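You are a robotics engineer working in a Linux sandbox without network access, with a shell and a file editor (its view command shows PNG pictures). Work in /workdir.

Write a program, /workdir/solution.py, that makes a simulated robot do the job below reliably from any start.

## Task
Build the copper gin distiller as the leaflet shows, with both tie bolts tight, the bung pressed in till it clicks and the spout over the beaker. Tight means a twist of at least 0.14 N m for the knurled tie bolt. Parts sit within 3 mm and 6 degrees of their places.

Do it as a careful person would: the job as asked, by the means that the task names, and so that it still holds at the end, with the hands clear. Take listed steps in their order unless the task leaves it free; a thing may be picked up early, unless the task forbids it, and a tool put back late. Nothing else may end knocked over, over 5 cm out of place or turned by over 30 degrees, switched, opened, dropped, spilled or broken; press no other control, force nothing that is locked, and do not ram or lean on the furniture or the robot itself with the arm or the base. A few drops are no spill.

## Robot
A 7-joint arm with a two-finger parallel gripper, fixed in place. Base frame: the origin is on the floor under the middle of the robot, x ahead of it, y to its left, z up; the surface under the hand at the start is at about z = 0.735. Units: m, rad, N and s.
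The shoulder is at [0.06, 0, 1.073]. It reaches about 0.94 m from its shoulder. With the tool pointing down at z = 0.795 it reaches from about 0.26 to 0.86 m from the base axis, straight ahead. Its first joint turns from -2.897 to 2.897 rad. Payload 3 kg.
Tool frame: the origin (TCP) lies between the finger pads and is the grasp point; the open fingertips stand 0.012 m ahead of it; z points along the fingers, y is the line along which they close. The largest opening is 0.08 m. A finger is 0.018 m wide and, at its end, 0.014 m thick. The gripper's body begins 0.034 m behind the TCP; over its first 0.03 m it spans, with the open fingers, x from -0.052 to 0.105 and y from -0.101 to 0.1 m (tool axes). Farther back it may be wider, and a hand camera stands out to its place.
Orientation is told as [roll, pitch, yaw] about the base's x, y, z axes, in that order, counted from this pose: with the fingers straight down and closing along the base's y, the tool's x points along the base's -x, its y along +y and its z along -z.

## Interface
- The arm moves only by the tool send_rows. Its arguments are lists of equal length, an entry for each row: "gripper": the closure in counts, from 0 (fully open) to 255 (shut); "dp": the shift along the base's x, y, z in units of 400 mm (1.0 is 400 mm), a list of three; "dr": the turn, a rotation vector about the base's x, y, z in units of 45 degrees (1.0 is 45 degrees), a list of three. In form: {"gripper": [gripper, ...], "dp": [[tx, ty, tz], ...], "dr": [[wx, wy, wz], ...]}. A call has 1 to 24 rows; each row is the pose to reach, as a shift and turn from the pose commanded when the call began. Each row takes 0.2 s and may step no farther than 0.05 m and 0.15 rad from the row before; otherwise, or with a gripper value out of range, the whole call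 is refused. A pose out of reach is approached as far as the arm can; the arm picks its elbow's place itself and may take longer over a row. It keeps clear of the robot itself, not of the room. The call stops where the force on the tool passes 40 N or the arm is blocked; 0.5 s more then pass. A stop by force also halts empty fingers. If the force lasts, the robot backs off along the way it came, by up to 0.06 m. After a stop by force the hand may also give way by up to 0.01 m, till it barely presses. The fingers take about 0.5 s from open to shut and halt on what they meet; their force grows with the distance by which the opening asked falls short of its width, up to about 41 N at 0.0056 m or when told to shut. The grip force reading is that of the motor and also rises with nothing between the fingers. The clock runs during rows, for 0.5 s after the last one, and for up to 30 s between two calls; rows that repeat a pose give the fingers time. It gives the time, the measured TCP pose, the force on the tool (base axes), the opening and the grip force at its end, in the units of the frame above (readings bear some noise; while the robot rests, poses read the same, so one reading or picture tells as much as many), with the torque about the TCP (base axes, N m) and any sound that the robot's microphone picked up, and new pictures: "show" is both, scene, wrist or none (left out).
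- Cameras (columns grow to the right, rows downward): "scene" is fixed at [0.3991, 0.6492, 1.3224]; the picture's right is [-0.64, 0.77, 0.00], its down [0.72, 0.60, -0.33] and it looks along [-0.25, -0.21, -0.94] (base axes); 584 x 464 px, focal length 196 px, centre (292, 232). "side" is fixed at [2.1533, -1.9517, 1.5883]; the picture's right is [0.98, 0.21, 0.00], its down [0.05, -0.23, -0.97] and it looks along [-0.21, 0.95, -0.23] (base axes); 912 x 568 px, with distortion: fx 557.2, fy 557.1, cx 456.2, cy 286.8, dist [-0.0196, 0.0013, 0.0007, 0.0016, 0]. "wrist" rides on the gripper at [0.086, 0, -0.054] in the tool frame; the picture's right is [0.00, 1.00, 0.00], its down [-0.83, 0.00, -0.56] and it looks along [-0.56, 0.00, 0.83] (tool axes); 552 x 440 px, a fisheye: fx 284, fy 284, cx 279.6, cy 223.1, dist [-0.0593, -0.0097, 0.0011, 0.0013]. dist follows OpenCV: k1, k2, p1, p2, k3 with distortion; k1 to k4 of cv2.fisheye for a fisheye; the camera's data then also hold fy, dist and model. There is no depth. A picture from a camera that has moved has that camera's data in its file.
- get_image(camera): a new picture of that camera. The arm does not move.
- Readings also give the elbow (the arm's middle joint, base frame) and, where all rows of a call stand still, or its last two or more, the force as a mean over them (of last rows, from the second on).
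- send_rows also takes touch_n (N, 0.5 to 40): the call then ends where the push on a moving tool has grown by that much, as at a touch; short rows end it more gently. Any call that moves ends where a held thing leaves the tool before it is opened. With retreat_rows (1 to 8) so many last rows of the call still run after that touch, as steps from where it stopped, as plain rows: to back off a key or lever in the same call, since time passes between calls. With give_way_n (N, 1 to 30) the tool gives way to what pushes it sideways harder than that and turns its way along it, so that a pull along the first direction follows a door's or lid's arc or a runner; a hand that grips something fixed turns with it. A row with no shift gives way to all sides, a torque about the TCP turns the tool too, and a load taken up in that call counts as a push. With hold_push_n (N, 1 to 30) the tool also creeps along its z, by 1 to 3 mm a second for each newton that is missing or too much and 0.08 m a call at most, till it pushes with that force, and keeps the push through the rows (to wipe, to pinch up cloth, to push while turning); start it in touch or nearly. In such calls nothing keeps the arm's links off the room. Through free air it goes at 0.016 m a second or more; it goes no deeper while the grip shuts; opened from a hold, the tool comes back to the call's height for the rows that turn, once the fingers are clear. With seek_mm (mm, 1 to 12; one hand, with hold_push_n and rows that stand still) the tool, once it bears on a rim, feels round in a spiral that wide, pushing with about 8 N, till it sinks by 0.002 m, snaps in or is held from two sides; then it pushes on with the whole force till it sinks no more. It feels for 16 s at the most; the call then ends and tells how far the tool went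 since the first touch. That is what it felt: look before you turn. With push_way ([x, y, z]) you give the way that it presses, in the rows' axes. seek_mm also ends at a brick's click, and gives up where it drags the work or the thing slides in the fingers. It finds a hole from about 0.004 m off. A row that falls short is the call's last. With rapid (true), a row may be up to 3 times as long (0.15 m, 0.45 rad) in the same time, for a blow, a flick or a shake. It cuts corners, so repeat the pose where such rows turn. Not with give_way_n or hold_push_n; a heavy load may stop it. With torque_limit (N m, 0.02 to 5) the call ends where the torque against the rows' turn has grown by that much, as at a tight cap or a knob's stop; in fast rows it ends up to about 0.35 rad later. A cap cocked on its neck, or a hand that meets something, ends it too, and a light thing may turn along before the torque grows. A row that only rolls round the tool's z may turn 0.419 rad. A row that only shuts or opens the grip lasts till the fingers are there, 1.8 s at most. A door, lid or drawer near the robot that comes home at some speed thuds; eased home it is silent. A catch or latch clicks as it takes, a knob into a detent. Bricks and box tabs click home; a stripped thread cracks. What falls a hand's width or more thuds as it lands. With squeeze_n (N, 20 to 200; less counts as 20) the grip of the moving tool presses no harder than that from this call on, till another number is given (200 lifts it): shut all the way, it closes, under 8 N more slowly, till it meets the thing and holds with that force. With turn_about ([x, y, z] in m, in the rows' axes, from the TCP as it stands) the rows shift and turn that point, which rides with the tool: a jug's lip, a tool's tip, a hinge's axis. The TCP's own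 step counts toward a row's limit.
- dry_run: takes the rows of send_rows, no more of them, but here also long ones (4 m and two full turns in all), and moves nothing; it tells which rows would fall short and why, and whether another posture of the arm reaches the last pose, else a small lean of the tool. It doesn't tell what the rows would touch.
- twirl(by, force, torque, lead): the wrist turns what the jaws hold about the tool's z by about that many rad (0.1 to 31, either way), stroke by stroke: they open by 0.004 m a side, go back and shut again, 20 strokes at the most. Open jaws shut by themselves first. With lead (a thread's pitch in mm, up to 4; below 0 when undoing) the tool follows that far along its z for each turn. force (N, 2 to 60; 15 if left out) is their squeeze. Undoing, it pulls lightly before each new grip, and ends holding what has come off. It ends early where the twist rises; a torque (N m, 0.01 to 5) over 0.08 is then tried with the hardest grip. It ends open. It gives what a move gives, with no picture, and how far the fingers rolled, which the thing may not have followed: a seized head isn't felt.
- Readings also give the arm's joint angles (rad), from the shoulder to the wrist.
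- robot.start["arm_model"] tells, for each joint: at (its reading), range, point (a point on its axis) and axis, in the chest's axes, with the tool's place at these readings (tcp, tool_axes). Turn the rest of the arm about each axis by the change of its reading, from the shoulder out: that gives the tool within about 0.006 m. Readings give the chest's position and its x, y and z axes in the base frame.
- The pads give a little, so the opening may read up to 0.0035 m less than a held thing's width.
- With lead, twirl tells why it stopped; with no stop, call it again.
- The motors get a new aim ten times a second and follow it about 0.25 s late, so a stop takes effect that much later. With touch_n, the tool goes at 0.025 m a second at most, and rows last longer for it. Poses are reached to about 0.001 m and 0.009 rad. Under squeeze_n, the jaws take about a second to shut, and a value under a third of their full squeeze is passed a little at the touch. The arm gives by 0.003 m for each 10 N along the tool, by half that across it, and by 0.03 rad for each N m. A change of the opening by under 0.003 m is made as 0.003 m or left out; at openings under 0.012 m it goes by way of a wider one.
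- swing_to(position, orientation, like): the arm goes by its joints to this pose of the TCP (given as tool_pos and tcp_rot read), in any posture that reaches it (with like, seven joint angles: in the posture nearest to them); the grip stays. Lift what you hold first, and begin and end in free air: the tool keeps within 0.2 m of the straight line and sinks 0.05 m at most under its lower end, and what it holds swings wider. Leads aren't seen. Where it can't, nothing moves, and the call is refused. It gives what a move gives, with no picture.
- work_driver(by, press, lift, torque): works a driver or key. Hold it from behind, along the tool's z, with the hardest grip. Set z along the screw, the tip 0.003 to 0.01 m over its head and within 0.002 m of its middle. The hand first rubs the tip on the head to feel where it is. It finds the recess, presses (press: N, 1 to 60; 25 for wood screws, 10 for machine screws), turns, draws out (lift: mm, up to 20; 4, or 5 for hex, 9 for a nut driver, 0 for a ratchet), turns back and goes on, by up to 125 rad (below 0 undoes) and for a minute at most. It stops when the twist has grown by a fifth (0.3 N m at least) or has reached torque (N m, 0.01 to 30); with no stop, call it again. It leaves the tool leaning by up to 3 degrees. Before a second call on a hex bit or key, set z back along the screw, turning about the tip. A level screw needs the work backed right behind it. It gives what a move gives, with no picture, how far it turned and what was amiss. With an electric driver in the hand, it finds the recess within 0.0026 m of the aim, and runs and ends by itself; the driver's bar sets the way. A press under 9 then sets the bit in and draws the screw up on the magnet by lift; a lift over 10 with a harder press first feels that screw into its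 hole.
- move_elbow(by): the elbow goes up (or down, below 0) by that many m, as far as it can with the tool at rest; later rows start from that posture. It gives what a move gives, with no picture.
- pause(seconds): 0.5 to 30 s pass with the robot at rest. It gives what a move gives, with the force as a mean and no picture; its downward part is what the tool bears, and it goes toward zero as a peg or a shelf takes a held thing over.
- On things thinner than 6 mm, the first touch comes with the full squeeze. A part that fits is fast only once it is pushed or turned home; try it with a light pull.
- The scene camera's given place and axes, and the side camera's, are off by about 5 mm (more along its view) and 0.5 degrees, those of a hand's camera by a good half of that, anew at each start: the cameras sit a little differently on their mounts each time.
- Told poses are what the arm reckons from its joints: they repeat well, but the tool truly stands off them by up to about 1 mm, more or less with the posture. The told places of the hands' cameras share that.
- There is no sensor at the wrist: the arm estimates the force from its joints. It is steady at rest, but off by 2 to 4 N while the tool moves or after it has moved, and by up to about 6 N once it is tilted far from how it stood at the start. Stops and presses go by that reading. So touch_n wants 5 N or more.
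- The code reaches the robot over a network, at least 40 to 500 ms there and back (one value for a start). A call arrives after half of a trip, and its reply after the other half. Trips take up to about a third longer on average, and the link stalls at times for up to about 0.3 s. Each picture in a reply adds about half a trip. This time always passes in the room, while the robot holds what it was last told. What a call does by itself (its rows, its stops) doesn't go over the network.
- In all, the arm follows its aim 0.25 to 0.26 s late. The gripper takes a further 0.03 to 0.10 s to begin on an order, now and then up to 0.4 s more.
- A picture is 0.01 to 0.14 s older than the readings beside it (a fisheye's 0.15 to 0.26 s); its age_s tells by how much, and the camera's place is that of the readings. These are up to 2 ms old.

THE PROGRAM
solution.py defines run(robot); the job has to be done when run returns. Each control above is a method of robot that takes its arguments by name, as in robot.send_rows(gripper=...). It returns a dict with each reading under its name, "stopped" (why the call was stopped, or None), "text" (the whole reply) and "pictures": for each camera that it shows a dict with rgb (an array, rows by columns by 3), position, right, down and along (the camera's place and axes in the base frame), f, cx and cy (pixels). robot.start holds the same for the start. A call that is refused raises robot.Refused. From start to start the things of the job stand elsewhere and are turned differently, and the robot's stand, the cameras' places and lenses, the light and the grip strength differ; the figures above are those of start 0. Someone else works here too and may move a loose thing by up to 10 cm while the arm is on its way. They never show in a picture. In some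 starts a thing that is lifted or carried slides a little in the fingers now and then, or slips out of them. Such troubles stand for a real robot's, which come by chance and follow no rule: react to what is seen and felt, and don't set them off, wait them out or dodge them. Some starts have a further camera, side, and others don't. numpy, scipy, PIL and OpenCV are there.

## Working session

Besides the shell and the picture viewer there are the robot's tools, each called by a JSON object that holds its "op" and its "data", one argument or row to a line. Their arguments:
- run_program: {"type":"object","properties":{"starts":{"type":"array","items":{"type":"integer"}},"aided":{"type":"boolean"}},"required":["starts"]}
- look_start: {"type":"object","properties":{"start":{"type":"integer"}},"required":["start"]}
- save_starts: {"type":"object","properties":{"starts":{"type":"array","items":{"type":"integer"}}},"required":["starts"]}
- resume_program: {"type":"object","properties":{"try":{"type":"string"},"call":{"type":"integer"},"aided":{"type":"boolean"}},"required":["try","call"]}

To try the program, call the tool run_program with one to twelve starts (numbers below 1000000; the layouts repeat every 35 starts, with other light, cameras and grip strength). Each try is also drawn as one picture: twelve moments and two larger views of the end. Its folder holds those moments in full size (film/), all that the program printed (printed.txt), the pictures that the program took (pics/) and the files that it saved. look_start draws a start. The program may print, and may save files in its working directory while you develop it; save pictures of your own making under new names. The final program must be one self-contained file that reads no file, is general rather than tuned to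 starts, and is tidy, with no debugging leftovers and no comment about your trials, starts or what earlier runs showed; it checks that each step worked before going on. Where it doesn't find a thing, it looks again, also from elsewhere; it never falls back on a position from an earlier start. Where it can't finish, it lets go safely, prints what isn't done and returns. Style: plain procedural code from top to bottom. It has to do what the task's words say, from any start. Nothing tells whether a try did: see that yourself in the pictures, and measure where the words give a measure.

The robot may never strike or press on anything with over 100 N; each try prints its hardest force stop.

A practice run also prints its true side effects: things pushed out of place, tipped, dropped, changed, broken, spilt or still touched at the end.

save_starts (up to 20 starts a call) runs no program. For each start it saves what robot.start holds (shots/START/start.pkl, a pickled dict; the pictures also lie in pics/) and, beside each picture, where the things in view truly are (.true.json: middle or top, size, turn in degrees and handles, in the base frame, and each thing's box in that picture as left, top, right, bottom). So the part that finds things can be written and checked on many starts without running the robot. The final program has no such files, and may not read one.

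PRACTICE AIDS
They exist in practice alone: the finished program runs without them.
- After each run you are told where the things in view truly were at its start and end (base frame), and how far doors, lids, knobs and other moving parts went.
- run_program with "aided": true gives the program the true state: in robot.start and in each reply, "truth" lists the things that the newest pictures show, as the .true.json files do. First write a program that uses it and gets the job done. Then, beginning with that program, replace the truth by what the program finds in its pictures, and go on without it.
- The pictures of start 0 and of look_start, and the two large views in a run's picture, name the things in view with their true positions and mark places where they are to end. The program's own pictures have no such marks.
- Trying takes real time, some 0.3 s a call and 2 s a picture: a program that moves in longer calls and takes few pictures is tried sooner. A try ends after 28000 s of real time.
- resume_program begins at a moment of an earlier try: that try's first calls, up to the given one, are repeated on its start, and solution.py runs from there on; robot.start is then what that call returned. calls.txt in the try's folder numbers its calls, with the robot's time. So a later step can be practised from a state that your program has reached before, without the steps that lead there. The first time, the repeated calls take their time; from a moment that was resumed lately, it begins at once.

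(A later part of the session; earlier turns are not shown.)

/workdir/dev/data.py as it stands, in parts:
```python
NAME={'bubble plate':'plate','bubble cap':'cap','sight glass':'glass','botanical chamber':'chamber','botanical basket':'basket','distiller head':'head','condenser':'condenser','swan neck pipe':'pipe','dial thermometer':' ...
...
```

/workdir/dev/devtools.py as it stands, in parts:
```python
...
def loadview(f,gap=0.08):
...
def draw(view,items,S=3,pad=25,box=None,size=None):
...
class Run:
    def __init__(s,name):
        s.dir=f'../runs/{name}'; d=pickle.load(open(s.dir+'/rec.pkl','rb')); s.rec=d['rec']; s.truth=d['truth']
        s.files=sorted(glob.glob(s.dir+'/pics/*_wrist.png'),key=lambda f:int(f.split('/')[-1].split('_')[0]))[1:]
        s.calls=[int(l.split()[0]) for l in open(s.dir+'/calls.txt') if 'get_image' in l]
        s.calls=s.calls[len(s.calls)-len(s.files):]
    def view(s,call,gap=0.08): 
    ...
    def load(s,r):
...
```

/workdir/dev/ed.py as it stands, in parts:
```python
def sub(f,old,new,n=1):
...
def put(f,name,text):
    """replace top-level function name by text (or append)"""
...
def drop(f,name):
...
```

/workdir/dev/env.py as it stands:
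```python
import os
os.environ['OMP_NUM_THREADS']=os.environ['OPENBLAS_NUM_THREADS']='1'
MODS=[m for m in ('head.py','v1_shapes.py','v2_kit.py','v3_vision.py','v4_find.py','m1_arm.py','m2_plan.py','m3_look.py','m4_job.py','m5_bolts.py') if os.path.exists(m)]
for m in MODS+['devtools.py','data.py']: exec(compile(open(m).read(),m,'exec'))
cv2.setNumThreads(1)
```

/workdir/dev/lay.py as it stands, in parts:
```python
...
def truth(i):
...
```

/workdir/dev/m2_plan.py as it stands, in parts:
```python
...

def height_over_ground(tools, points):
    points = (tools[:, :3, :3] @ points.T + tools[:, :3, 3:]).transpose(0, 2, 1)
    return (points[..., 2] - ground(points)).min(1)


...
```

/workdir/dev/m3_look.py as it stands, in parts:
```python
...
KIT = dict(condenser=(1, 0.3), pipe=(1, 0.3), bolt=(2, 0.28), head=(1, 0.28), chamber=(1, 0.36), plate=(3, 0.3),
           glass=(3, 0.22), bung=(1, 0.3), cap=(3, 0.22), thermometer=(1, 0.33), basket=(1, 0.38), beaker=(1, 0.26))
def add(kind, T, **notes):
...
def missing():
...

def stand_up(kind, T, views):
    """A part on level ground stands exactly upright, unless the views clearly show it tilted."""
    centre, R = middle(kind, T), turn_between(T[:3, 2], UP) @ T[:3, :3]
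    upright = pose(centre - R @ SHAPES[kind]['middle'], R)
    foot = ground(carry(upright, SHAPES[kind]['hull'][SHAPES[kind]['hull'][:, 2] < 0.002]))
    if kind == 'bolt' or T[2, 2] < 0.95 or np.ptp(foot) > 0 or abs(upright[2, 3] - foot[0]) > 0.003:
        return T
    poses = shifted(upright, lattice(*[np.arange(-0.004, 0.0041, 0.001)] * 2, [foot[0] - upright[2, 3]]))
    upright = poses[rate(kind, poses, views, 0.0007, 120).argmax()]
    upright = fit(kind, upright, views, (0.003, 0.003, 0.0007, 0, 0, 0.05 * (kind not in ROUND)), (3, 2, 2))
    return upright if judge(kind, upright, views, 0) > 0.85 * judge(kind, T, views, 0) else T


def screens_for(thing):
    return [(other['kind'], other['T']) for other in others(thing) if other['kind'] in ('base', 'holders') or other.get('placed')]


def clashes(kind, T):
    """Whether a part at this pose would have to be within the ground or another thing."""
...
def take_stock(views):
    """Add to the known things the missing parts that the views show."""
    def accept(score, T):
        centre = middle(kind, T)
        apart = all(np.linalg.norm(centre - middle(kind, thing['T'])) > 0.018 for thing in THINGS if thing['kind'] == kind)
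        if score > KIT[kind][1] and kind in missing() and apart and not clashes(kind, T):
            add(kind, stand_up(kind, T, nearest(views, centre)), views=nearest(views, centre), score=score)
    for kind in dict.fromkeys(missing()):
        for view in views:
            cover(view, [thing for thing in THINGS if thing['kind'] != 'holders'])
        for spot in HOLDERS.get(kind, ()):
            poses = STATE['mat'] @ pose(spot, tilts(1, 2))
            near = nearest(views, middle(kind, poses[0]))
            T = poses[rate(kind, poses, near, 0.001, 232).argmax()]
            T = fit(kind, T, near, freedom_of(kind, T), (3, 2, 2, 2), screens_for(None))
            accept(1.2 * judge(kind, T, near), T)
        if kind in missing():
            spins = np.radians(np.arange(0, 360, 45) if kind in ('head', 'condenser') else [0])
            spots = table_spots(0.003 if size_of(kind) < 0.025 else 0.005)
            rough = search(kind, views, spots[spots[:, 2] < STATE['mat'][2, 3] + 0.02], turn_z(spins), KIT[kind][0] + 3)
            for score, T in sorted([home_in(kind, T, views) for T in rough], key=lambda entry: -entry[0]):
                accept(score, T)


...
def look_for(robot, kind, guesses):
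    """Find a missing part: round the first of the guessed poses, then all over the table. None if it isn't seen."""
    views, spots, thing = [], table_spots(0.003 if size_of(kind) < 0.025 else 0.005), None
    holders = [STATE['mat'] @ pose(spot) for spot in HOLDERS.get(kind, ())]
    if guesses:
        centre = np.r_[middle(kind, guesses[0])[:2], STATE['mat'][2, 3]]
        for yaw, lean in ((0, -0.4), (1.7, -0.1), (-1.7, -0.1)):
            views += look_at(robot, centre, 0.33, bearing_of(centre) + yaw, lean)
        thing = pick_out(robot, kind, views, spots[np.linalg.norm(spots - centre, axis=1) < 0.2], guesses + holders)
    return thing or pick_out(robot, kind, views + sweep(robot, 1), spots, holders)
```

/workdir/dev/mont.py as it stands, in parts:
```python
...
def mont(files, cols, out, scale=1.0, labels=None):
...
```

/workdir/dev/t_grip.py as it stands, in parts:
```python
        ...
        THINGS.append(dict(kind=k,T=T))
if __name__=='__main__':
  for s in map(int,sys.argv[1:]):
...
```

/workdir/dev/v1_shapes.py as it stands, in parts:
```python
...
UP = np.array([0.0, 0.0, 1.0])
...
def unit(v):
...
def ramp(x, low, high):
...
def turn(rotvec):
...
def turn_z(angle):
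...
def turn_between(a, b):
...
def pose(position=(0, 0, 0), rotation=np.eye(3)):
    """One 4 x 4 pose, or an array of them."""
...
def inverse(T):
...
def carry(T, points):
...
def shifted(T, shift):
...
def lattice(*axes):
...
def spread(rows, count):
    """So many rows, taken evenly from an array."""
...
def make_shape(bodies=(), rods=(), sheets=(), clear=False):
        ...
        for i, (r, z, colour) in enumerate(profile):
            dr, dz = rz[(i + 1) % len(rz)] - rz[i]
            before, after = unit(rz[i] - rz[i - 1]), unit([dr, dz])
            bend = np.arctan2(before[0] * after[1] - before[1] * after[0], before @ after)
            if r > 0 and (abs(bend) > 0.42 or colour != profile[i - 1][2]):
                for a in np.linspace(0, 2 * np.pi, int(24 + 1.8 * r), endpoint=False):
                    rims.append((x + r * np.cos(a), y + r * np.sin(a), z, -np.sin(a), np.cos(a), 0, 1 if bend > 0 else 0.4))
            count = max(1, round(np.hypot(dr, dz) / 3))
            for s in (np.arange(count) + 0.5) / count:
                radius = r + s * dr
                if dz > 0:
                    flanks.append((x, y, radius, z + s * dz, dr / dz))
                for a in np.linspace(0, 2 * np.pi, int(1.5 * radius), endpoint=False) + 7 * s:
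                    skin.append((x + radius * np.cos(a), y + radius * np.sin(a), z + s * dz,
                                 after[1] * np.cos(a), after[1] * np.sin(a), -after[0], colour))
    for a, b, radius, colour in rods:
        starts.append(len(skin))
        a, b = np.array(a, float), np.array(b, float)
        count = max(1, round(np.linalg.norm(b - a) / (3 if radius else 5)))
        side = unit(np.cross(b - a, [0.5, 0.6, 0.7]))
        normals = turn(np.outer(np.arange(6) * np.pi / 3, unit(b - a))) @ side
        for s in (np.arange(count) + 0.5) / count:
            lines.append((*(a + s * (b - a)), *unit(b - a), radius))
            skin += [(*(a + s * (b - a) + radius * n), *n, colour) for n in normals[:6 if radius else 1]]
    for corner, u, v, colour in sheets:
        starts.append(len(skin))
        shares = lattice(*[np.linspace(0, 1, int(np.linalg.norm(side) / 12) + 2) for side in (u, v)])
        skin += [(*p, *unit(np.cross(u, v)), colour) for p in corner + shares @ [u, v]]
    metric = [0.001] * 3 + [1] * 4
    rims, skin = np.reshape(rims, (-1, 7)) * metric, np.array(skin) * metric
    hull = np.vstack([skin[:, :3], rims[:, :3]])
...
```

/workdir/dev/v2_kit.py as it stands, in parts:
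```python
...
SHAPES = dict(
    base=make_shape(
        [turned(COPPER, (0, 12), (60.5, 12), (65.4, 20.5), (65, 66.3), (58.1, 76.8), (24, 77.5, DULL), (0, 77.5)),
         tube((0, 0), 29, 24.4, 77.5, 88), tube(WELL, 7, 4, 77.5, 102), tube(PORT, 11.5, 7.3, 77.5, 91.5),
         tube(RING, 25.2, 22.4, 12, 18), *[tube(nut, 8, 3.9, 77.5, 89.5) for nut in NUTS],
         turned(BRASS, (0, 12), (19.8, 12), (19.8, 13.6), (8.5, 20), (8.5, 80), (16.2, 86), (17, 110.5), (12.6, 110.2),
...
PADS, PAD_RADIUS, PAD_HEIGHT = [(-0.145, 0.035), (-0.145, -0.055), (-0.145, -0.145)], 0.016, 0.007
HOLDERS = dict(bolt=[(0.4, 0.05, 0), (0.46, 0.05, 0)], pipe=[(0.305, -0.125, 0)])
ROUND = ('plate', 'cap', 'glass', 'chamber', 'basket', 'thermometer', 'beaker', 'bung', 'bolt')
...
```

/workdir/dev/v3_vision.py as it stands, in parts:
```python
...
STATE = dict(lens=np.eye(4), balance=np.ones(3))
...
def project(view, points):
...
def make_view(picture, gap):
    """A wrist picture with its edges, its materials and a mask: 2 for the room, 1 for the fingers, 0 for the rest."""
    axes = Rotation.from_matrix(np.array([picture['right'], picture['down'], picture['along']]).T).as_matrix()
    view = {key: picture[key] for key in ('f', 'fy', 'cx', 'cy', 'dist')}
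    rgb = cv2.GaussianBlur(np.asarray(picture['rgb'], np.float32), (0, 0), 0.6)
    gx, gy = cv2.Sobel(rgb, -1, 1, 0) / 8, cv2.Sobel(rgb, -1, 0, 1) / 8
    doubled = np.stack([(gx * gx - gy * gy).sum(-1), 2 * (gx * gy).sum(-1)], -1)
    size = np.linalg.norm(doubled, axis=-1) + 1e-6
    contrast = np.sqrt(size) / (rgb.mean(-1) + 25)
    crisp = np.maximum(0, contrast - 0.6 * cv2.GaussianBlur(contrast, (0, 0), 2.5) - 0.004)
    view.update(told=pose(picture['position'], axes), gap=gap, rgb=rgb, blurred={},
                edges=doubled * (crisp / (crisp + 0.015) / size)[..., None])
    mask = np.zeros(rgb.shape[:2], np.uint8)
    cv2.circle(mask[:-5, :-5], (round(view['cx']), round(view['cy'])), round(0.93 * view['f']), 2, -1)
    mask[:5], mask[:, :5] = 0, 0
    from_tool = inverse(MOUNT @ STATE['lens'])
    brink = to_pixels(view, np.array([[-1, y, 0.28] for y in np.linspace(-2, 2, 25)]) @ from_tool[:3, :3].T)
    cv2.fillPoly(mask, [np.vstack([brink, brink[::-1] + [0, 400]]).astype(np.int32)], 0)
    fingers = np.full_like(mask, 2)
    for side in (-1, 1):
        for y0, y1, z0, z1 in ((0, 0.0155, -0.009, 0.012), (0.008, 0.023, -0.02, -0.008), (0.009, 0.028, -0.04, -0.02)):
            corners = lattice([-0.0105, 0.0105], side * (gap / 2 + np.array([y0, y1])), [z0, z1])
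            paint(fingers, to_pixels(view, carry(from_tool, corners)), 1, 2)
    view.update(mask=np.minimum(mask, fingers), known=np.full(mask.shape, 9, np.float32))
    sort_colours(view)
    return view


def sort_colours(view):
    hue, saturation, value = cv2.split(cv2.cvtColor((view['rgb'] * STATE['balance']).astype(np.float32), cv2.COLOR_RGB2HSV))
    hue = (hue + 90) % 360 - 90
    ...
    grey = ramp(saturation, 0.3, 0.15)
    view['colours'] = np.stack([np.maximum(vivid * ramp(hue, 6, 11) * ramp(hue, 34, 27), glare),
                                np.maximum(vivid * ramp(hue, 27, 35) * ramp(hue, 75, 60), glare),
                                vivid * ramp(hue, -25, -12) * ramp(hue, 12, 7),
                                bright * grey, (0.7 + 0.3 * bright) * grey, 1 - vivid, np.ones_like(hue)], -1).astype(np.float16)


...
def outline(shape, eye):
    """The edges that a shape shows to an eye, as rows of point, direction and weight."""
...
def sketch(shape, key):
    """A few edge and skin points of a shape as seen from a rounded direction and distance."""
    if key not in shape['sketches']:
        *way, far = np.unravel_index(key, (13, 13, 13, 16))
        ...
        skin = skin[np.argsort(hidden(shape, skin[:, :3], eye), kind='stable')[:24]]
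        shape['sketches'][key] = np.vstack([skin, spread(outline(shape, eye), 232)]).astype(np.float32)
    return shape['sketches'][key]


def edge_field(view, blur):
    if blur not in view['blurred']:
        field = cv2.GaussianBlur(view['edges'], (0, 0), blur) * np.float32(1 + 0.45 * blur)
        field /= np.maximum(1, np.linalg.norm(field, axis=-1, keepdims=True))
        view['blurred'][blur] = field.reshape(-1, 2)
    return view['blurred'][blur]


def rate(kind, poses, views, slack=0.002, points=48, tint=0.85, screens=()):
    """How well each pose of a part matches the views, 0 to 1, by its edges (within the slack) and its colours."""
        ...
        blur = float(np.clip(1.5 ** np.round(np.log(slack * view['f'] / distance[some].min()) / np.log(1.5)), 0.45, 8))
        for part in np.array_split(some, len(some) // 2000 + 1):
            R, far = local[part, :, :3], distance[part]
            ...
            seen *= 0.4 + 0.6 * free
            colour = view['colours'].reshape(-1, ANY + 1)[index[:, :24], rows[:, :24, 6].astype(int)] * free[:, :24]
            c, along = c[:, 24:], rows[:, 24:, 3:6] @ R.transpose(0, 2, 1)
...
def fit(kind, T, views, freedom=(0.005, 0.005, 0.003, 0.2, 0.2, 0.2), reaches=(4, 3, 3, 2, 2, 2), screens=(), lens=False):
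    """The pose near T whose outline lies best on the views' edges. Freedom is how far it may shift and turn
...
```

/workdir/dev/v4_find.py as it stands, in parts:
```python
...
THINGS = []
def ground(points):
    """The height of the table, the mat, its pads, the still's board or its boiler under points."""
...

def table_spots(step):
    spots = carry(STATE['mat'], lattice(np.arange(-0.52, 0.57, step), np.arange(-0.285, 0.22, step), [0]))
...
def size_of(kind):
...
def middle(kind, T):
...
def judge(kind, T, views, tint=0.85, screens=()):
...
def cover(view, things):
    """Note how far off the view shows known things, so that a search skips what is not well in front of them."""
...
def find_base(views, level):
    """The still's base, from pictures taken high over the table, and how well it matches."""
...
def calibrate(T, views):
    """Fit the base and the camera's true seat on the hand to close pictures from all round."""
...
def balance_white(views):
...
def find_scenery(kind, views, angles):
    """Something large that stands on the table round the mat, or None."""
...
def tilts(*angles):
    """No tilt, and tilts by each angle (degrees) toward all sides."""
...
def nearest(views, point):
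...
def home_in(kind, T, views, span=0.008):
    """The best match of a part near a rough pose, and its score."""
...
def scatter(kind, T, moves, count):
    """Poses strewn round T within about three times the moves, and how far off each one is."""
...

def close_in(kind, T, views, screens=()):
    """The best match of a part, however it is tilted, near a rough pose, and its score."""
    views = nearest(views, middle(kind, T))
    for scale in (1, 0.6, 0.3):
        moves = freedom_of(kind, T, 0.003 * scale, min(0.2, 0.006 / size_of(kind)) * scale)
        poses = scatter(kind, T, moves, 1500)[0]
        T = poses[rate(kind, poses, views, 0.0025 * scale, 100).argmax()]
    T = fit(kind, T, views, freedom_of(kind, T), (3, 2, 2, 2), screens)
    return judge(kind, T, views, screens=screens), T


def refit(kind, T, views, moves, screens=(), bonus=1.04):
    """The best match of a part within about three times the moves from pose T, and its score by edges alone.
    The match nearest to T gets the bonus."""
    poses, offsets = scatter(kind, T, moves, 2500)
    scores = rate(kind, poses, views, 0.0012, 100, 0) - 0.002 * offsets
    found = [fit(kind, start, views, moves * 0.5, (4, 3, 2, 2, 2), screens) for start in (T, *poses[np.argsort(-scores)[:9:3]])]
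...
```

```bash
cd /workdir/dev; sed -n '/^\[47[0-9]/p;/^\[48[0-2]/p;/^\[50[7-9]/p;/^\[51[0-9]/p' ../runs/019_start7/log.txt | grep -v "stock\|found" | cut -c1-170; sed -n '/^\[44[4-9]/p;/^\[45[0-3]/p' ../runs/019_start6/log.txt | cut -c1-170;  python - <<'E'
import pickle
for run,a,b in (('019_start7',474,522),('019_start6',446,456)):
    t=pickle.load(open(f'/workdir/runs/{run}/rec.pkl','rb'))['truth']; last=None
    for k in range(a,b):
        s=[(x['centre'],x['tilt']) for x in t.get(k,[]) if 'bolt' in x['name']]
        if s!=last: print(k,s)
        last=s
E
cat ../runs/019_start7/printed.txt | head -5
```

```text
[470 1020s] REPORT knob 0.6328 [0.6, -46.5, 85.3] tilt 0.4
[470 1020s] DONE bolt
[470 1020s] grip bolt 0.0 lean 0 w22 True 0.9s
[475 1031s] confirm bolt True 0.67 d [-0.2, 0.1, 0.2] [400.4, 49.7, -1.5] tilt 1.2
[477 1037s]    send_rows {'touch_n': 8} F [-1.2, -3.5, 0.7] M [0.3, 0.08, 0.04] gap 0.0348  
[478 1037s] confirm bolt True 0.66 d [-0.2, 0.2, 0.7] [400.5, 49.6, -0.8] tilt 1.2
[479 1040s]    send_rows {'squeeze_n': 30} F [-1.1, -3.4, 0.7] M [0.29, 0.08, 0.04] gap 0.0215  
[480 1042s]    send_rows {} F [0.0, -1.2, 0.5] M [-0.03, 0.18, -0.03] gap 0.0  stopped in row 6: the held thing left the tool
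[507 1110s] REPORT inspect bolt 0.4817 [394.7, 54.9, -1.2] tilt 0.7 0.0496 [399.3, 59.7, 168.5] tilt 176.6
[507 1110s] pick_out True 11s
[507 1110s] grip bolt 0.0 lean 0 w22 True 1.0s
[512 1123s] confirm bolt True 0.59 d [-0.1, 0.1, -0.1] [394.8, 54.9, -1.3] tilt 0.8
[514 1128s]    send_rows {'touch_n': 8} F [-0.8, -1.5, -0.6] M [0.05, 0.0, 0.12] gap 0.0331  
[515 1128s] confirm bolt True 0.49 d [-0.0, 0.0, -0.1] [394.9, 54.8, -1.5] tilt 0.7
[516 1132s]    send_rows {'squeeze_n': 30} F [-0.9, -1.7, -0.5] M [-0.01, 0.13, 0.06] gap 0.0215  
[519 1140s]    send_rows {} F [-1.0, -1.5, 0.0] M [-0.05, -0.08, -0.16] gap 0.0 {'heard': 'thud'} stopped in row 12: the held thing left the tool
[519 1140s] travel False 0.3s
[444 934s] REPORT head placed 0.5393 [0.0, -0.0, 219.5] tilt 0.0 free 0.5371 [0.1, -0.0, 219.5] tilt 0.2 0.0002 0.0002
[444 934s] DONE head
[444 934s] grip bolt 0.0 lean 0 w22 True 0.9s
[444 934s] grip bolt 0.0 lean 0 w22 True 0.8s
[448 944s] confirm bolt True 0.65 d [0.4, 0.1, -0.0] [399.9, 50.0, -0.9] tilt 1.6
[450 949s]    send_rows {'touch_n': 8} F [0.1, 0.3, -1.4] M [0.0, 0.1, -0.14] gap 0.0328  
[451 949s] confirm bolt True 0.63 d [0.0, 0.0, -0.0] [399.7, 50.1, -0.9] tilt 1.4
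[452 952s]    send_rows {'squeeze_n': 30} F [0.2, 0.0, -0.9] M [0.0, 0.12, -0.14] gap 0.0212  
[453 954s]    send_rows {} F [-0.5, 0.2, -1.8] M [-0.01, -0.02, -0.31] gap 0.0  stopped in row 6: the held thing left the tool
474 [([0.329, -0.554, 0.827], 1), ([0.542, -0.203, 0.914], 0)]
475 []
478 [([0.329, -0.554, 0.827], 1), ([0.542, -0.203, 0.914], 0)]
480 [([0.33, -0.554, 0.827], 2), ([0.542, -0.203, 0.914], 0)]
489 [([0.33, -0.554, 0.827], 2)]
494 [([0.33, -0.554, 0.827], 2), ([0.542, -0.203, 0.914], 0)]
512 []
515 [([0.33, -0.554, 0.827], 2)]
517 [([0.329, -0.554, 0.887], 2)]
518 [([0.329, -0.553, 0.917], 2)]
519 [([0.54, -0.398, 0.807], 33)]
520 [([0.627, -0.477, 0.742], 87)]
446 [([0.624, -0.209, 0.827], 1), ([0.624, -0.269, 0.827], 1)]
448 []
IndexError: index 0 is out of bounds for axis 0 with size 0
```

```bash
cd /workdir/dev
cat > t_mem.py <<'E'
import resource,sys
def rss(t): print(t,resource.getrusage(resource.RUSAGE_SELF).ru_maxrss//1024,'MB',round(time.process_time()),flush=True)
exec(open('env.py').read()); rss('import')
def report(*a): pass
R=Run(sys.argv[1]); st=[r for r in R.rec if r['tag']=='state'][0]; R.load(st); old=list(THINGS)
THINGS[:]=[t for t in THINGS if t['kind'] not in KIT]
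views=[R.view(c) for c in R.calls if c<=st['call']]; [v.pop('raw') for v in views]; rss('views %d'%len(views))
find_base(views[:3],0.744); rss('base')
find_scenery('bin',views,[0]); rss('bin')
take_stock(views[3:]); rss('stock'); print(missing(),sum(len(s['sketches']) for s in SHAPES.values()),[len(v['blurred']) for v in views])
for t in THINGS:
    if t['kind'] in KIT:
        o=min([u for u in old if u['kind']==t['kind']],key=lambda u:np.linalg.norm((u['T']-t['T'])[:3,3]))
        print(t['kind'][:4],'%.2f/%.2f'%(t['score'],o['score']),'%.1f'%(1e3*np.linalg.norm(middle(t['kind'],o['T'])-middle(t['kind'],t['T']))),'t%.0f'%np.degrees(np.arccos(min(1,t['T'][2,2]))),end='; ')
E
python t_mem.py 019_start6
```

```text
import 86 MB 1
views 18 308 MB 2
base 347 MB 6
bin 365 MB 7
stock 574 MB 51
[] 5212 [3, 4, 4, 6, 7, 7, 7, 6, 7, 7, 7, 7, 7, 7, 7, 7, 7, 7]
cond 0.42/0.42 0.0 t0; pipe 0.55/0.55 0.0 t0; bolt 0.55/0.55 0.0 t1; bolt 0.51/0.51 0.0 t1; head 0.54/0.54 0.0 t0; cham 0.56/0.56 0.0 t0; plat 0.48/0.48 0.0 t0; plat 0.45/0.45 0.0 t0; plat 0.43/0.43 0.0 t0; glas 0.55/0.55 0.0 t0; glas 0.54/0.54 0.0 t0; glas 0.53/0.53 0.0 t0; bung 0.75/0.75 0.0 t0; cap 0.39/0.39 0.0 t0; cap 0.38/0.38 0.0 t0; cap 0.37/0.37 0.0 t0; ther 0.65/0.65 0.0 t0; bask 0.50/0.50 0.0 t0; beak 0.40/0.40 0.0 t0; 
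```

```bash
cd /workdir/dev; cat > tmp.py <<'E'
from ed import *
put('v3_vision.py','edge_field','''
def edge_field(view, blur):
    if view['blur'] != blur:
        field = cv2.GaussianBlur(view['edges'], (0, 0), blur) * np.float32(1 + 0.45 * blur)
        size = np.maximum(1, cv2.magnitude(*cv2.split(field)))
        view.update(blur=blur, field=(field / size[..., None]).reshape(-1, 2).astype(np.float16))
    return view['field']
''')
sub('v3_vision.py',"rgb=rgb, blurred={},","rgb=rgb, blur=None,")
sub('v3_vision.py',"""    view['colours'] = np.stack([np.maximum(vivid * ramp(hue, 6, 11) * ramp(hue, 34, 27), glare),
                                np.maximum(vivid * ramp(hue, 27, 35) * ramp(hue, 75, 60), glare),
                                vivid * ramp(hue, -25, -12) * ramp(hue, 12, 7),
                                bright * grey, (0.7 + 0.3 * bright) * grey, 1 - vivid, np.ones_like(hue)], -1).astype(np.float16)
""","""    colours = [np.maximum(vivid * ramp(hue, 6, 11) * ramp(hue, 34, 27), glare),
               np.maximum(vivid * ramp(hue, 27, 35) * ramp(hue, 75, 60), glare),
               vivid * ramp(hue, -25, -12) * ramp(hue, 12, 7),
               bright * grey, (0.7 + 0.3 * bright) * grey, 1 - vivid, np.ones_like(hue)]
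    view['colours'] = np.rint(255 * np.stack(colours, -1)).astype(np.uint8)
""")
sub('v3_vision.py',"rows[:, :24, 6].astype(int)] * free[:, :24]","rows[:, :24, 6].astype(int)] * free[:, :24] / 255")
sub('v3_vision.py',"""        shape['sketches'][key] = np.vstack([skin, spread(outline(shape, eye), 232)]).astype(np.float32)""",
"""        edge = outline(shape, eye)
        shape['sketches'][key] = np.vstack([skin, spread(edge, 232) if len(edge) else np.zeros((232, 7))]).astype(np.float32)""")
sub('v3_vision.py',"len(some) // 2000 + 1","len(some) * points // 60000 + 1")
# skin sampling
sub('v1_shapes.py',"np.linspace(0, 2 * np.pi, int(1.5 * radius), endpoint=False) + 7 * s:","np.linspace(0, 2 * np.pi, int(1.5 * radius), endpoint=False) + 2.4 * s * count:")
sub('v1_shapes.py',"""        normals = turn(np.outer(np.arange(6) * np.pi / 3, unit(b - a))) @ side
        for s in (np.arange(count) + 0.5) / count:
""","""        for s in (np.arange(count) + 0.5) / count:
            normals = turn(np.outer(np.arange(6) * np.pi / 3 + 2.4 * s * count, unit(b - a))) @ side
""")
# holders
sub('v2_kit.py',"HOLDERS = dict(bolt=[(0.4, 0.05, 0), (0.46, 0.05, 0)], pipe=[(0.305, -0.125, 0)])","HOLDERS = dict(bolt=[(0.4, 0.05, 0.025), (0.46, 0.05, 0.025)], pipe=[(0.305, -0.125, 0.007)])")
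put('v4_find.py','freedom_of','''
def holder_of(kind, T):
    """The point about which a part pivots if it stands in one of its holders, else None."""
    for spot in HOLDERS.get(kind, ()):
        if T[2, 2] > 0.97 and np.linalg.norm(carry(T, spot[2] * UP) - carry(STATE['mat'], spot)) < 0.014:
            return carry(STATE['mat'], spot)
    return None


def in_holders(kind):
    return [STATE['mat'] @ pose([x, y, 0]) for x, y, _ in HOLDERS.get(kind, ())]


def freedom_of(kind, T, shift=0.005, tilt=0.15):
    """The moves that a fit may make: round parts are not turned about their axis, and a part in a holder pivots in it."""
    moves, pivot = np.zeros((6, 6)), holder_of(kind, T)
    moves[:3, :3], moves[3:, 3:] = shift * np.eye(3), tilt * T[:3, :3] * [1, 1, kind not in ROUND]
    if pivot is not None:
        moves = moves * [0.1, 0.1, 0.3, 0.15 if kind == 'bolt' else 0.6, 0.15, 0.1]
        moves[:3, 3:] = np.cross(moves[3:, 3:].T, middle(kind, T) - pivot).T
    return moves
''')
put('m3_look.py','stand_up','''
def stand_up(kind, T, views):
    """A part in a holder has its foot there; one on level ground is exactly upright, unless the views clearly show it tilted."""
    centre, pivot = middle(kind, T), holder_of(kind, T)
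    if pivot is not None:
        R = turn_between(T[:3, 2], carry(T, 2 * SHAPES[kind]['middle'] * UP) - pivot) @ T[:3, :3]
        T = pose(pivot - (pivot[2] - STATE['mat'][2, 3]) * R[:, 2], R)
        return fit(kind, T, views, freedom_of(kind, T, 0.002, 0.05), (3, 2, 2), screens_for(None))
    R = turn_between(T[:3, 2], UP) @ T[:3, :3]
    upright = pose(centre - R @ SHAPES[kind]['middle'], R)
    foot = ground(carry(upright, SHAPES[kind]['hull'][SHAPES[kind]['hull'][:, 2] < 0.002]))
    if kind in HOLDERS or T[2, 2] < 0.95 or np.ptp(foot) > 0 or abs(upright[2, 3] - foot[0]) > 0.003:
        return T
    poses = shifted(upright, lattice(*[np.arange(-0.004, 0.0041, 0.001)] * 2, [foot[0] - upright[2, 3]]))
    upright = poses[rate(kind, poses, views, 0.0007, 120).argmax()]
    upright = fit(kind, upright, views, (0.003, 0.003, 0.0007, 0, 0, 0.05 * (kind not in ROUND)), (3, 2, 2))
    return upright if judge(kind, upright, views, 0) > 0.85 * judge(kind, T, views, 0) else T
''')
sub('m3_look.py',"""        for spot in HOLDERS.get(kind, ()):
            poses = STATE['mat'] @ pose(spot, tilts(1, 2))
            near = nearest(views, middle(kind, poses[0]))
            T = poses[rate(kind, poses, near, 0.001, 232).argmax()]
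            T = fit(kind, T, near, freedom_of(kind, T), (3, 2, 2, 2), screens_for(None))
            accept(1.2 * judge(kind, T, near), T)
""","""        for T in in_holders(kind):
            accept(*close_in(kind, T, views, screens_for(None)))
""")
sub('m3_look.py',"""    holders = [STATE['mat'] @ pose(spot) for spot in HOLDERS.get(kind, ())]
""","")
sub('m3_look.py',"guesses + holders)","guesses + in_holders(kind))")
sub('m3_look.py',"spots, holders)","spots, in_holders(kind))")
sub('v4_find.py',"""        moves = freedom_of(kind, T, 0.003 * scale, min(0.2, 0.006 / size_of(kind)) * scale)
""","""        moves = freedom_of(kind, T, 0.003 * scale, min(0.2, 0.008 / size_of(kind)) * scale)
""")
sub('t_mem.py',",[len(v['blurred']) for v in views]","")
E
python tmp.py; python t_mem.py 019_start6 & 
cat > tmp2.py <<'E'
s=open('t_mem.py').read().replace("R=Run(","home_in=close_in\nR=Run(")
exec(s)
E
python tmp2.py 019_start6 > a.txt; wait; echo; cat a.txt
```

```text
import 86 MB 1
views 18 292 MB 2
base 293 MB 6
bin 293 MB 7
stock 353 MB 56
[] 5264
cond 0.42/0.42 0.5 t0; pipe 0.44/0.55 0.3 t0; bolt 0.57/0.55 0.4 t2; bolt 0.57/0.51 0.4 t2; head 0.51/0.54 0.0 t0; cham 0.56/0.56 0.2 t0; plat 0.49/0.48 0.0 t0; plat 0.45/0.45 0.3 t0; plat 0.43/0.43 0.1 t1; glas 0.55/0.55 0.0 t0; glas 0.55/0.54 0.0 t0; glas 0.54/0.53 0.2 t0; bung 0.77/0.75 0.0 t0; cap 0.40/0.38 0.2 t0; cap 0.37/0.39 0.0 t0; cap 0.35/0.37 0.2 t0; ther 0.65/0.65 0.0 t0; bask 0.50/0.50 0.0 t0; beak 0.40/0.40 0.0 t0; 
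import 86 MB 1
views 18 291 MB 2
base 293 MB 6
bin 293 MB 7
stock 357 MB 63
['head'] 5892
cond 0.33/0.42 3.0 t0; pipe 0.44/0.55 0.3 t0; bolt 0.57/0.55 0.4 t2; bolt 0.57/0.51 0.4 t2; cham 0.55/0.56 0.1 t0; plat 0.49/0.48 0.2 t1; plat 0.44/0.45 0.2 t0; plat 0.43/0.43 0.2 t1; glas 0.55/0.54 0.0 t0; glas 0.55/0.55 0.0 t0; glas 0.54/0.53 0.2 t0; bung 0.77/0.75 0.2 t0; cap 0.40/0.38 0.2 t0; cap 0.37/0.37 0.2 t0; cap 0.36/0.39 0.0 t0; ther 0.65/0.65 0.1 t0; bask 0.52/0.50 3.4 t3; beak 0.40/0.40 0.2 t0; 
```

```bash
cd /workdir/dev; cat > tmp.py <<'E'
from ed import *
drop('v4_find.py','home_in'); drop('v4_find.py','tilts')
sub('v4_find.py',"""    views = nearest(views, middle(kind, T))
    for scale in (1, 0.6, 0.3):
""","""    views = nearest(views, middle(kind, T))
    if kind in ('head', 'condenser'):
        steps = np.arange(-0.008, 0.0081, 0.004)
        poses = (T @ pose(lattice(steps, steps, [0])[:, None], turn_z(np.radians(np.arange(0, 360, 8))))).reshape(-1, 4, 4)
        T = poses[rate(kind, poses, views, 0.002, 160).argmax()]
    for scale in (1, 0.6, 0.3):
""")
sub('m3_look.py',"home_in(kind, T, views)","close_in(kind, T, views)")
E
python tmp.py; cat > t_survey.py <<'E'
exec(open('env.py').read())
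import sys,lay
def report(*a): pass
def surveyed(name,stock=True):
    d=f'../runs/{name}'; files=sorted(glob.glob(d+'/pics/*_wrist.png'),key=lambda f:int(f.split('/')[-1].split('_')[0]))[1:19]
    STATE.update(lens=np.eye(4),balance=np.ones(3)); THINGS[:]=[]
    views=[loadview(f) for f in files[:3]]
    sc,STATE['mat']=find_base(views,0.744); base=add('base',STATE['mat']); lf=add('leaflet',find_scenery('leaflet',views,np.arange(-0.5,0.51,0.08))[1])
    close=[loadview(f) for f in files[3:8]]; STATE['mat']=base['T']=calibrate(base['T'],close)
    close+=[loadview(f) for f in files[8:]]
    STATE['mat']=base['T']=fit('base',STATE['mat'],views+close,(0.01,0.01,0.01,0,0,0.05),(3,3)+(2,)*8,lens=True)
    balance_white(views+close); add('holders',STATE['mat'])
    for kind in ('bin','box'):
        score,T=find_scenery(kind,views+close,[0])
        if score>0.26: add(kind,T)
    if stock: take_stock(close)
    return close
if __name__=='__main__':
  for name in sys.argv[1:]:
    s=int(name.split('start')[1]); surveyed(name); tr=lay.truth(s); line=f'{s} miss {missing()} '; low={}
    for t in THINGS:
        if t['kind'] not in KIT: continue
        low[t['kind']]=min(low.get(t['kind'],9),t['score']-KIT[t['kind']][1])
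        xs=[x for x in tr if NAME[x['name']]==t['kind']]
        if not xs: continue
        m=middle(t['kind'],t['T']); x=min(xs,key=lambda x:np.linalg.norm(x['centre']-m)); e=np.linalg.norm(x['centre']-m)*1000; tl=np.degrees(np.arccos(min(1,t['T'][2,2])))
        if e>3.2 or abs(tl-x['tilt'])>6: line+=f" {t['kind']} e{e:.1f} t{tl:.0f}/{x['tilt']} s{t['score']:.2f};"
    print(line,'margins',{k[:4]:round(v,2) for k,v in low.items() if v<0.08},flush=True)
E
python t_survey.py 019_start{0,1,2,3,6,7} 018_start5 > a.txt 2>&1 & python t_survey.py 019_start{8,9,10,11,13,21} > b.txt 2>&1; wait; cat a.txt b.txt
```

```text
0 miss []  plate e3.9 t3/0 s0.50; cap e1.9 t17/0 s0.46; cap e5.3 t32/27 s0.37; margins {}
1 miss []  beaker e336.7 t9/0 s0.38; margins {}
2 miss []  margins {}
3 miss []  margins {}
6 miss []  basket e4.5 t3/0 s0.52; margins {}
7 miss []  margins {}
5 miss []  margins {}
8 miss []  margins {'cond': 0.08}
9 miss []  margins {}
10 miss []  cap e4.5 t35/29 s0.31; margins {}
11 miss []  margins {'bask': 0.07}
13 miss []  margins {}
21 miss []  cap e5.1 t43/180 s0.50; margins {}
```

```bash
cd /workdir/dev; cat > tmp.py <<'E'
from ed import *
put('v4_find.py','close_in','''
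def close_in(kind, T, views, screens=()):
    """The best match of a part, however it is tilted, near a rough pose, and its score. Near the ground it rests on that."""
    views, hull = nearest(views, middle(kind, T)), spread(SHAPES[kind]['hull'][::-1], 200)
    grounded = height_over_ground(T[None], hull)[0] < 0.012
    if kind in ('head', 'condenser'):
        steps = np.arange(-0.008, 0.0081, 0.004)
        poses = (T @ pose(lattice(steps, steps, [0])[:, None], turn_z(np.radians(np.arange(0, 360, 8))))).reshape(-1, 4, 4)
        T = poses[rate(kind, poses, views, 0.002, 160).argmax()]
    for scale in (1, 0.6, 0.3):
        poses = scatter(kind, T, freedom_of(kind, T, 0.003 * scale, min(0.2, 0.008 / size_of(kind)) * scale), 1500)[0]
        poses[:, 2, 3] -= grounded * height_over_ground(poses, hull)
        T = poses[rate(kind, poses, views, 0.0025 * scale, 100).argmax()]
    T = fit(kind, T, views, freedom_of(kind, T, 0.002, 0.1), (3, 2, 2, 2), screens)
    return judge(kind, T, views, screens=screens), T
''')
drop('m2_plan.py','height_over_ground')
sub('v4_find.py','def table_spots(step):','''def height_over_ground(poses, points):
    """For each pose, how high over the ground the lowest of the points is that ride with it."""
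    points = (poses[:, :3, :3] @ points.T + poses[:, :3, 3:]).transpose(0, 2, 1)
    return (points[..., 2] - ground(points)).min(1)


def table_spots(step):''')
E
python tmp.py; sed -i "s/^    s=int(name.split('start')\[1\]); surveyed(name);/    s=int(name.split('start')[1]); surveyed(name);/" t_survey.py
python t_survey.py 019_start{0,1,2,3,6,7} > a.txt 2>&1 & python t_survey.py 019_start{8,9,10,11,13,21} > b.txt 2>&1; wait; cat a.txt b.txt
```

```text
0 miss []  cap e2.4 t6/27 s0.43; margins {}
1 miss []  beaker e336.6 t11/0 s0.39; margins {}
2 miss []  margins {}
3 miss []  margins {}
6 miss []  margins {}
7 miss []  margins {}
8 miss []  margins {}
9 miss []  margins {}
10 miss []  cap e2.5 t43/29 s0.36; margins {}
11 miss []  margins {'bask': 0.07}
13 miss []  margins {}
21 miss []  cap e2.6 t0/180 s0.43; margins {}
```

```bash
cd /workdir/dev; cat > tmp.py <<'E'
exec(open('t_survey.py').read().split("if __name__")[0])
ims=[]
close=surveyed('019_start1'); t=[t for t in THINGS if t['kind']=='beaker'][0]; x=[x for x in lay.truth(1) if 'beaker' in x['name']][0]
for v in close: cover(v,[u for u in THINGS if u['kind'] not in('holders','beaker')])
s,T=close_in('beaker',pose([*x['centre'][:2],x['foot_top_z'][0]]),close); print('true beaker',s,carry(inverse(STATE['mat']),T[:3,3]),'false',carry(inverse(STATE['mat']),t['T'][:3,3]))
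ims+=[draw(t['views'][0],[('beaker',t['T'])],size=250),draw(nearest(close,T[:3,3])[0],[('beaker',T)],size=250)]
close=surveyed('019_start21')
for v in close: v['known'][:]=9
for t in THINGS:
    if t['kind']=='cap':
        F=t['T']@pose(2*SHAPES['cap']['middle']*UP,turn([0,np.pi,0])); a,b=close_in('cap',t['T'],close),close_in('cap',F,close); print(a[0],b[0],judge('cap',a[1],t['views'],0),judge('cap',b[1],t['views'],0))
        ims.append(draw(t['views'][0],[],box=np.r_[project(t['views'][0],middle('cap',t['T']))-22,project(t['views'][0],middle('cap',t['T']))+22].astype(int),size=250))
mont(ims,5,'m1.png')
E
python tmp.py & cat > tmp2.py <<'E'
exec(open('env.py').read())
for name in ('019_start0','019_start6','019_start7','018_start5'):
    R=Run(name); out=[]
    for r in R.rec:
        if r['tag']=='confirm cap':
            v=R.load(r); t=min([t for t in THINGS if t['kind']=='cap'],key=lambda t:np.linalg.norm((t['T']-r['tool'])[:3,3]))
            F=t['T']@pose(2*SHAPES['cap']['middle']*UP,turn([0,np.pi,0])); m=freedom_of('cap',t['T'],0.0015,0.07)
            out.append('%.2f/%.2f'%(refit('cap',t['T'],[v],m)[0],refit('cap',F,[v],m)[0]))
    print(name,*out)
E
python tmp2.py; wait
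```

```text
019_start0 0.81/0.67 0.71/0.64 0.77/0.61 0.62/0.53 0.64/0.56 0.68/0.58 0.58/0.41
019_start6 0.80/0.63 0.61/0.55 0.80/0.62 0.74/0.64 0.82/0.62 0.66/0.57
019_start7 0.78/0.69 0.76/0.54 0.82/0.60 0.67/0.60 0.82/0.63 0.69/0.59
018_start5 0.78/0.66 0.62/0.44 0.76/0.68 0.69/0.50 0.76/0.71 0.72/0.47
true beaker 0.37180788925459535 [ 0.15575256 -0.22933248  0.00051007] false [ 0.43796272 -0.04052546  0.00335866]
0.4400478783527304 0.37632830732721534 0.726366313372213 0.5620221214588399
0.4546825135179444 0.5196851789204369 0.5613228190611073 0.6027542224697435
0.3733797180372395 0.3401758810418774 0.790961438358013 0.617560451214401
```

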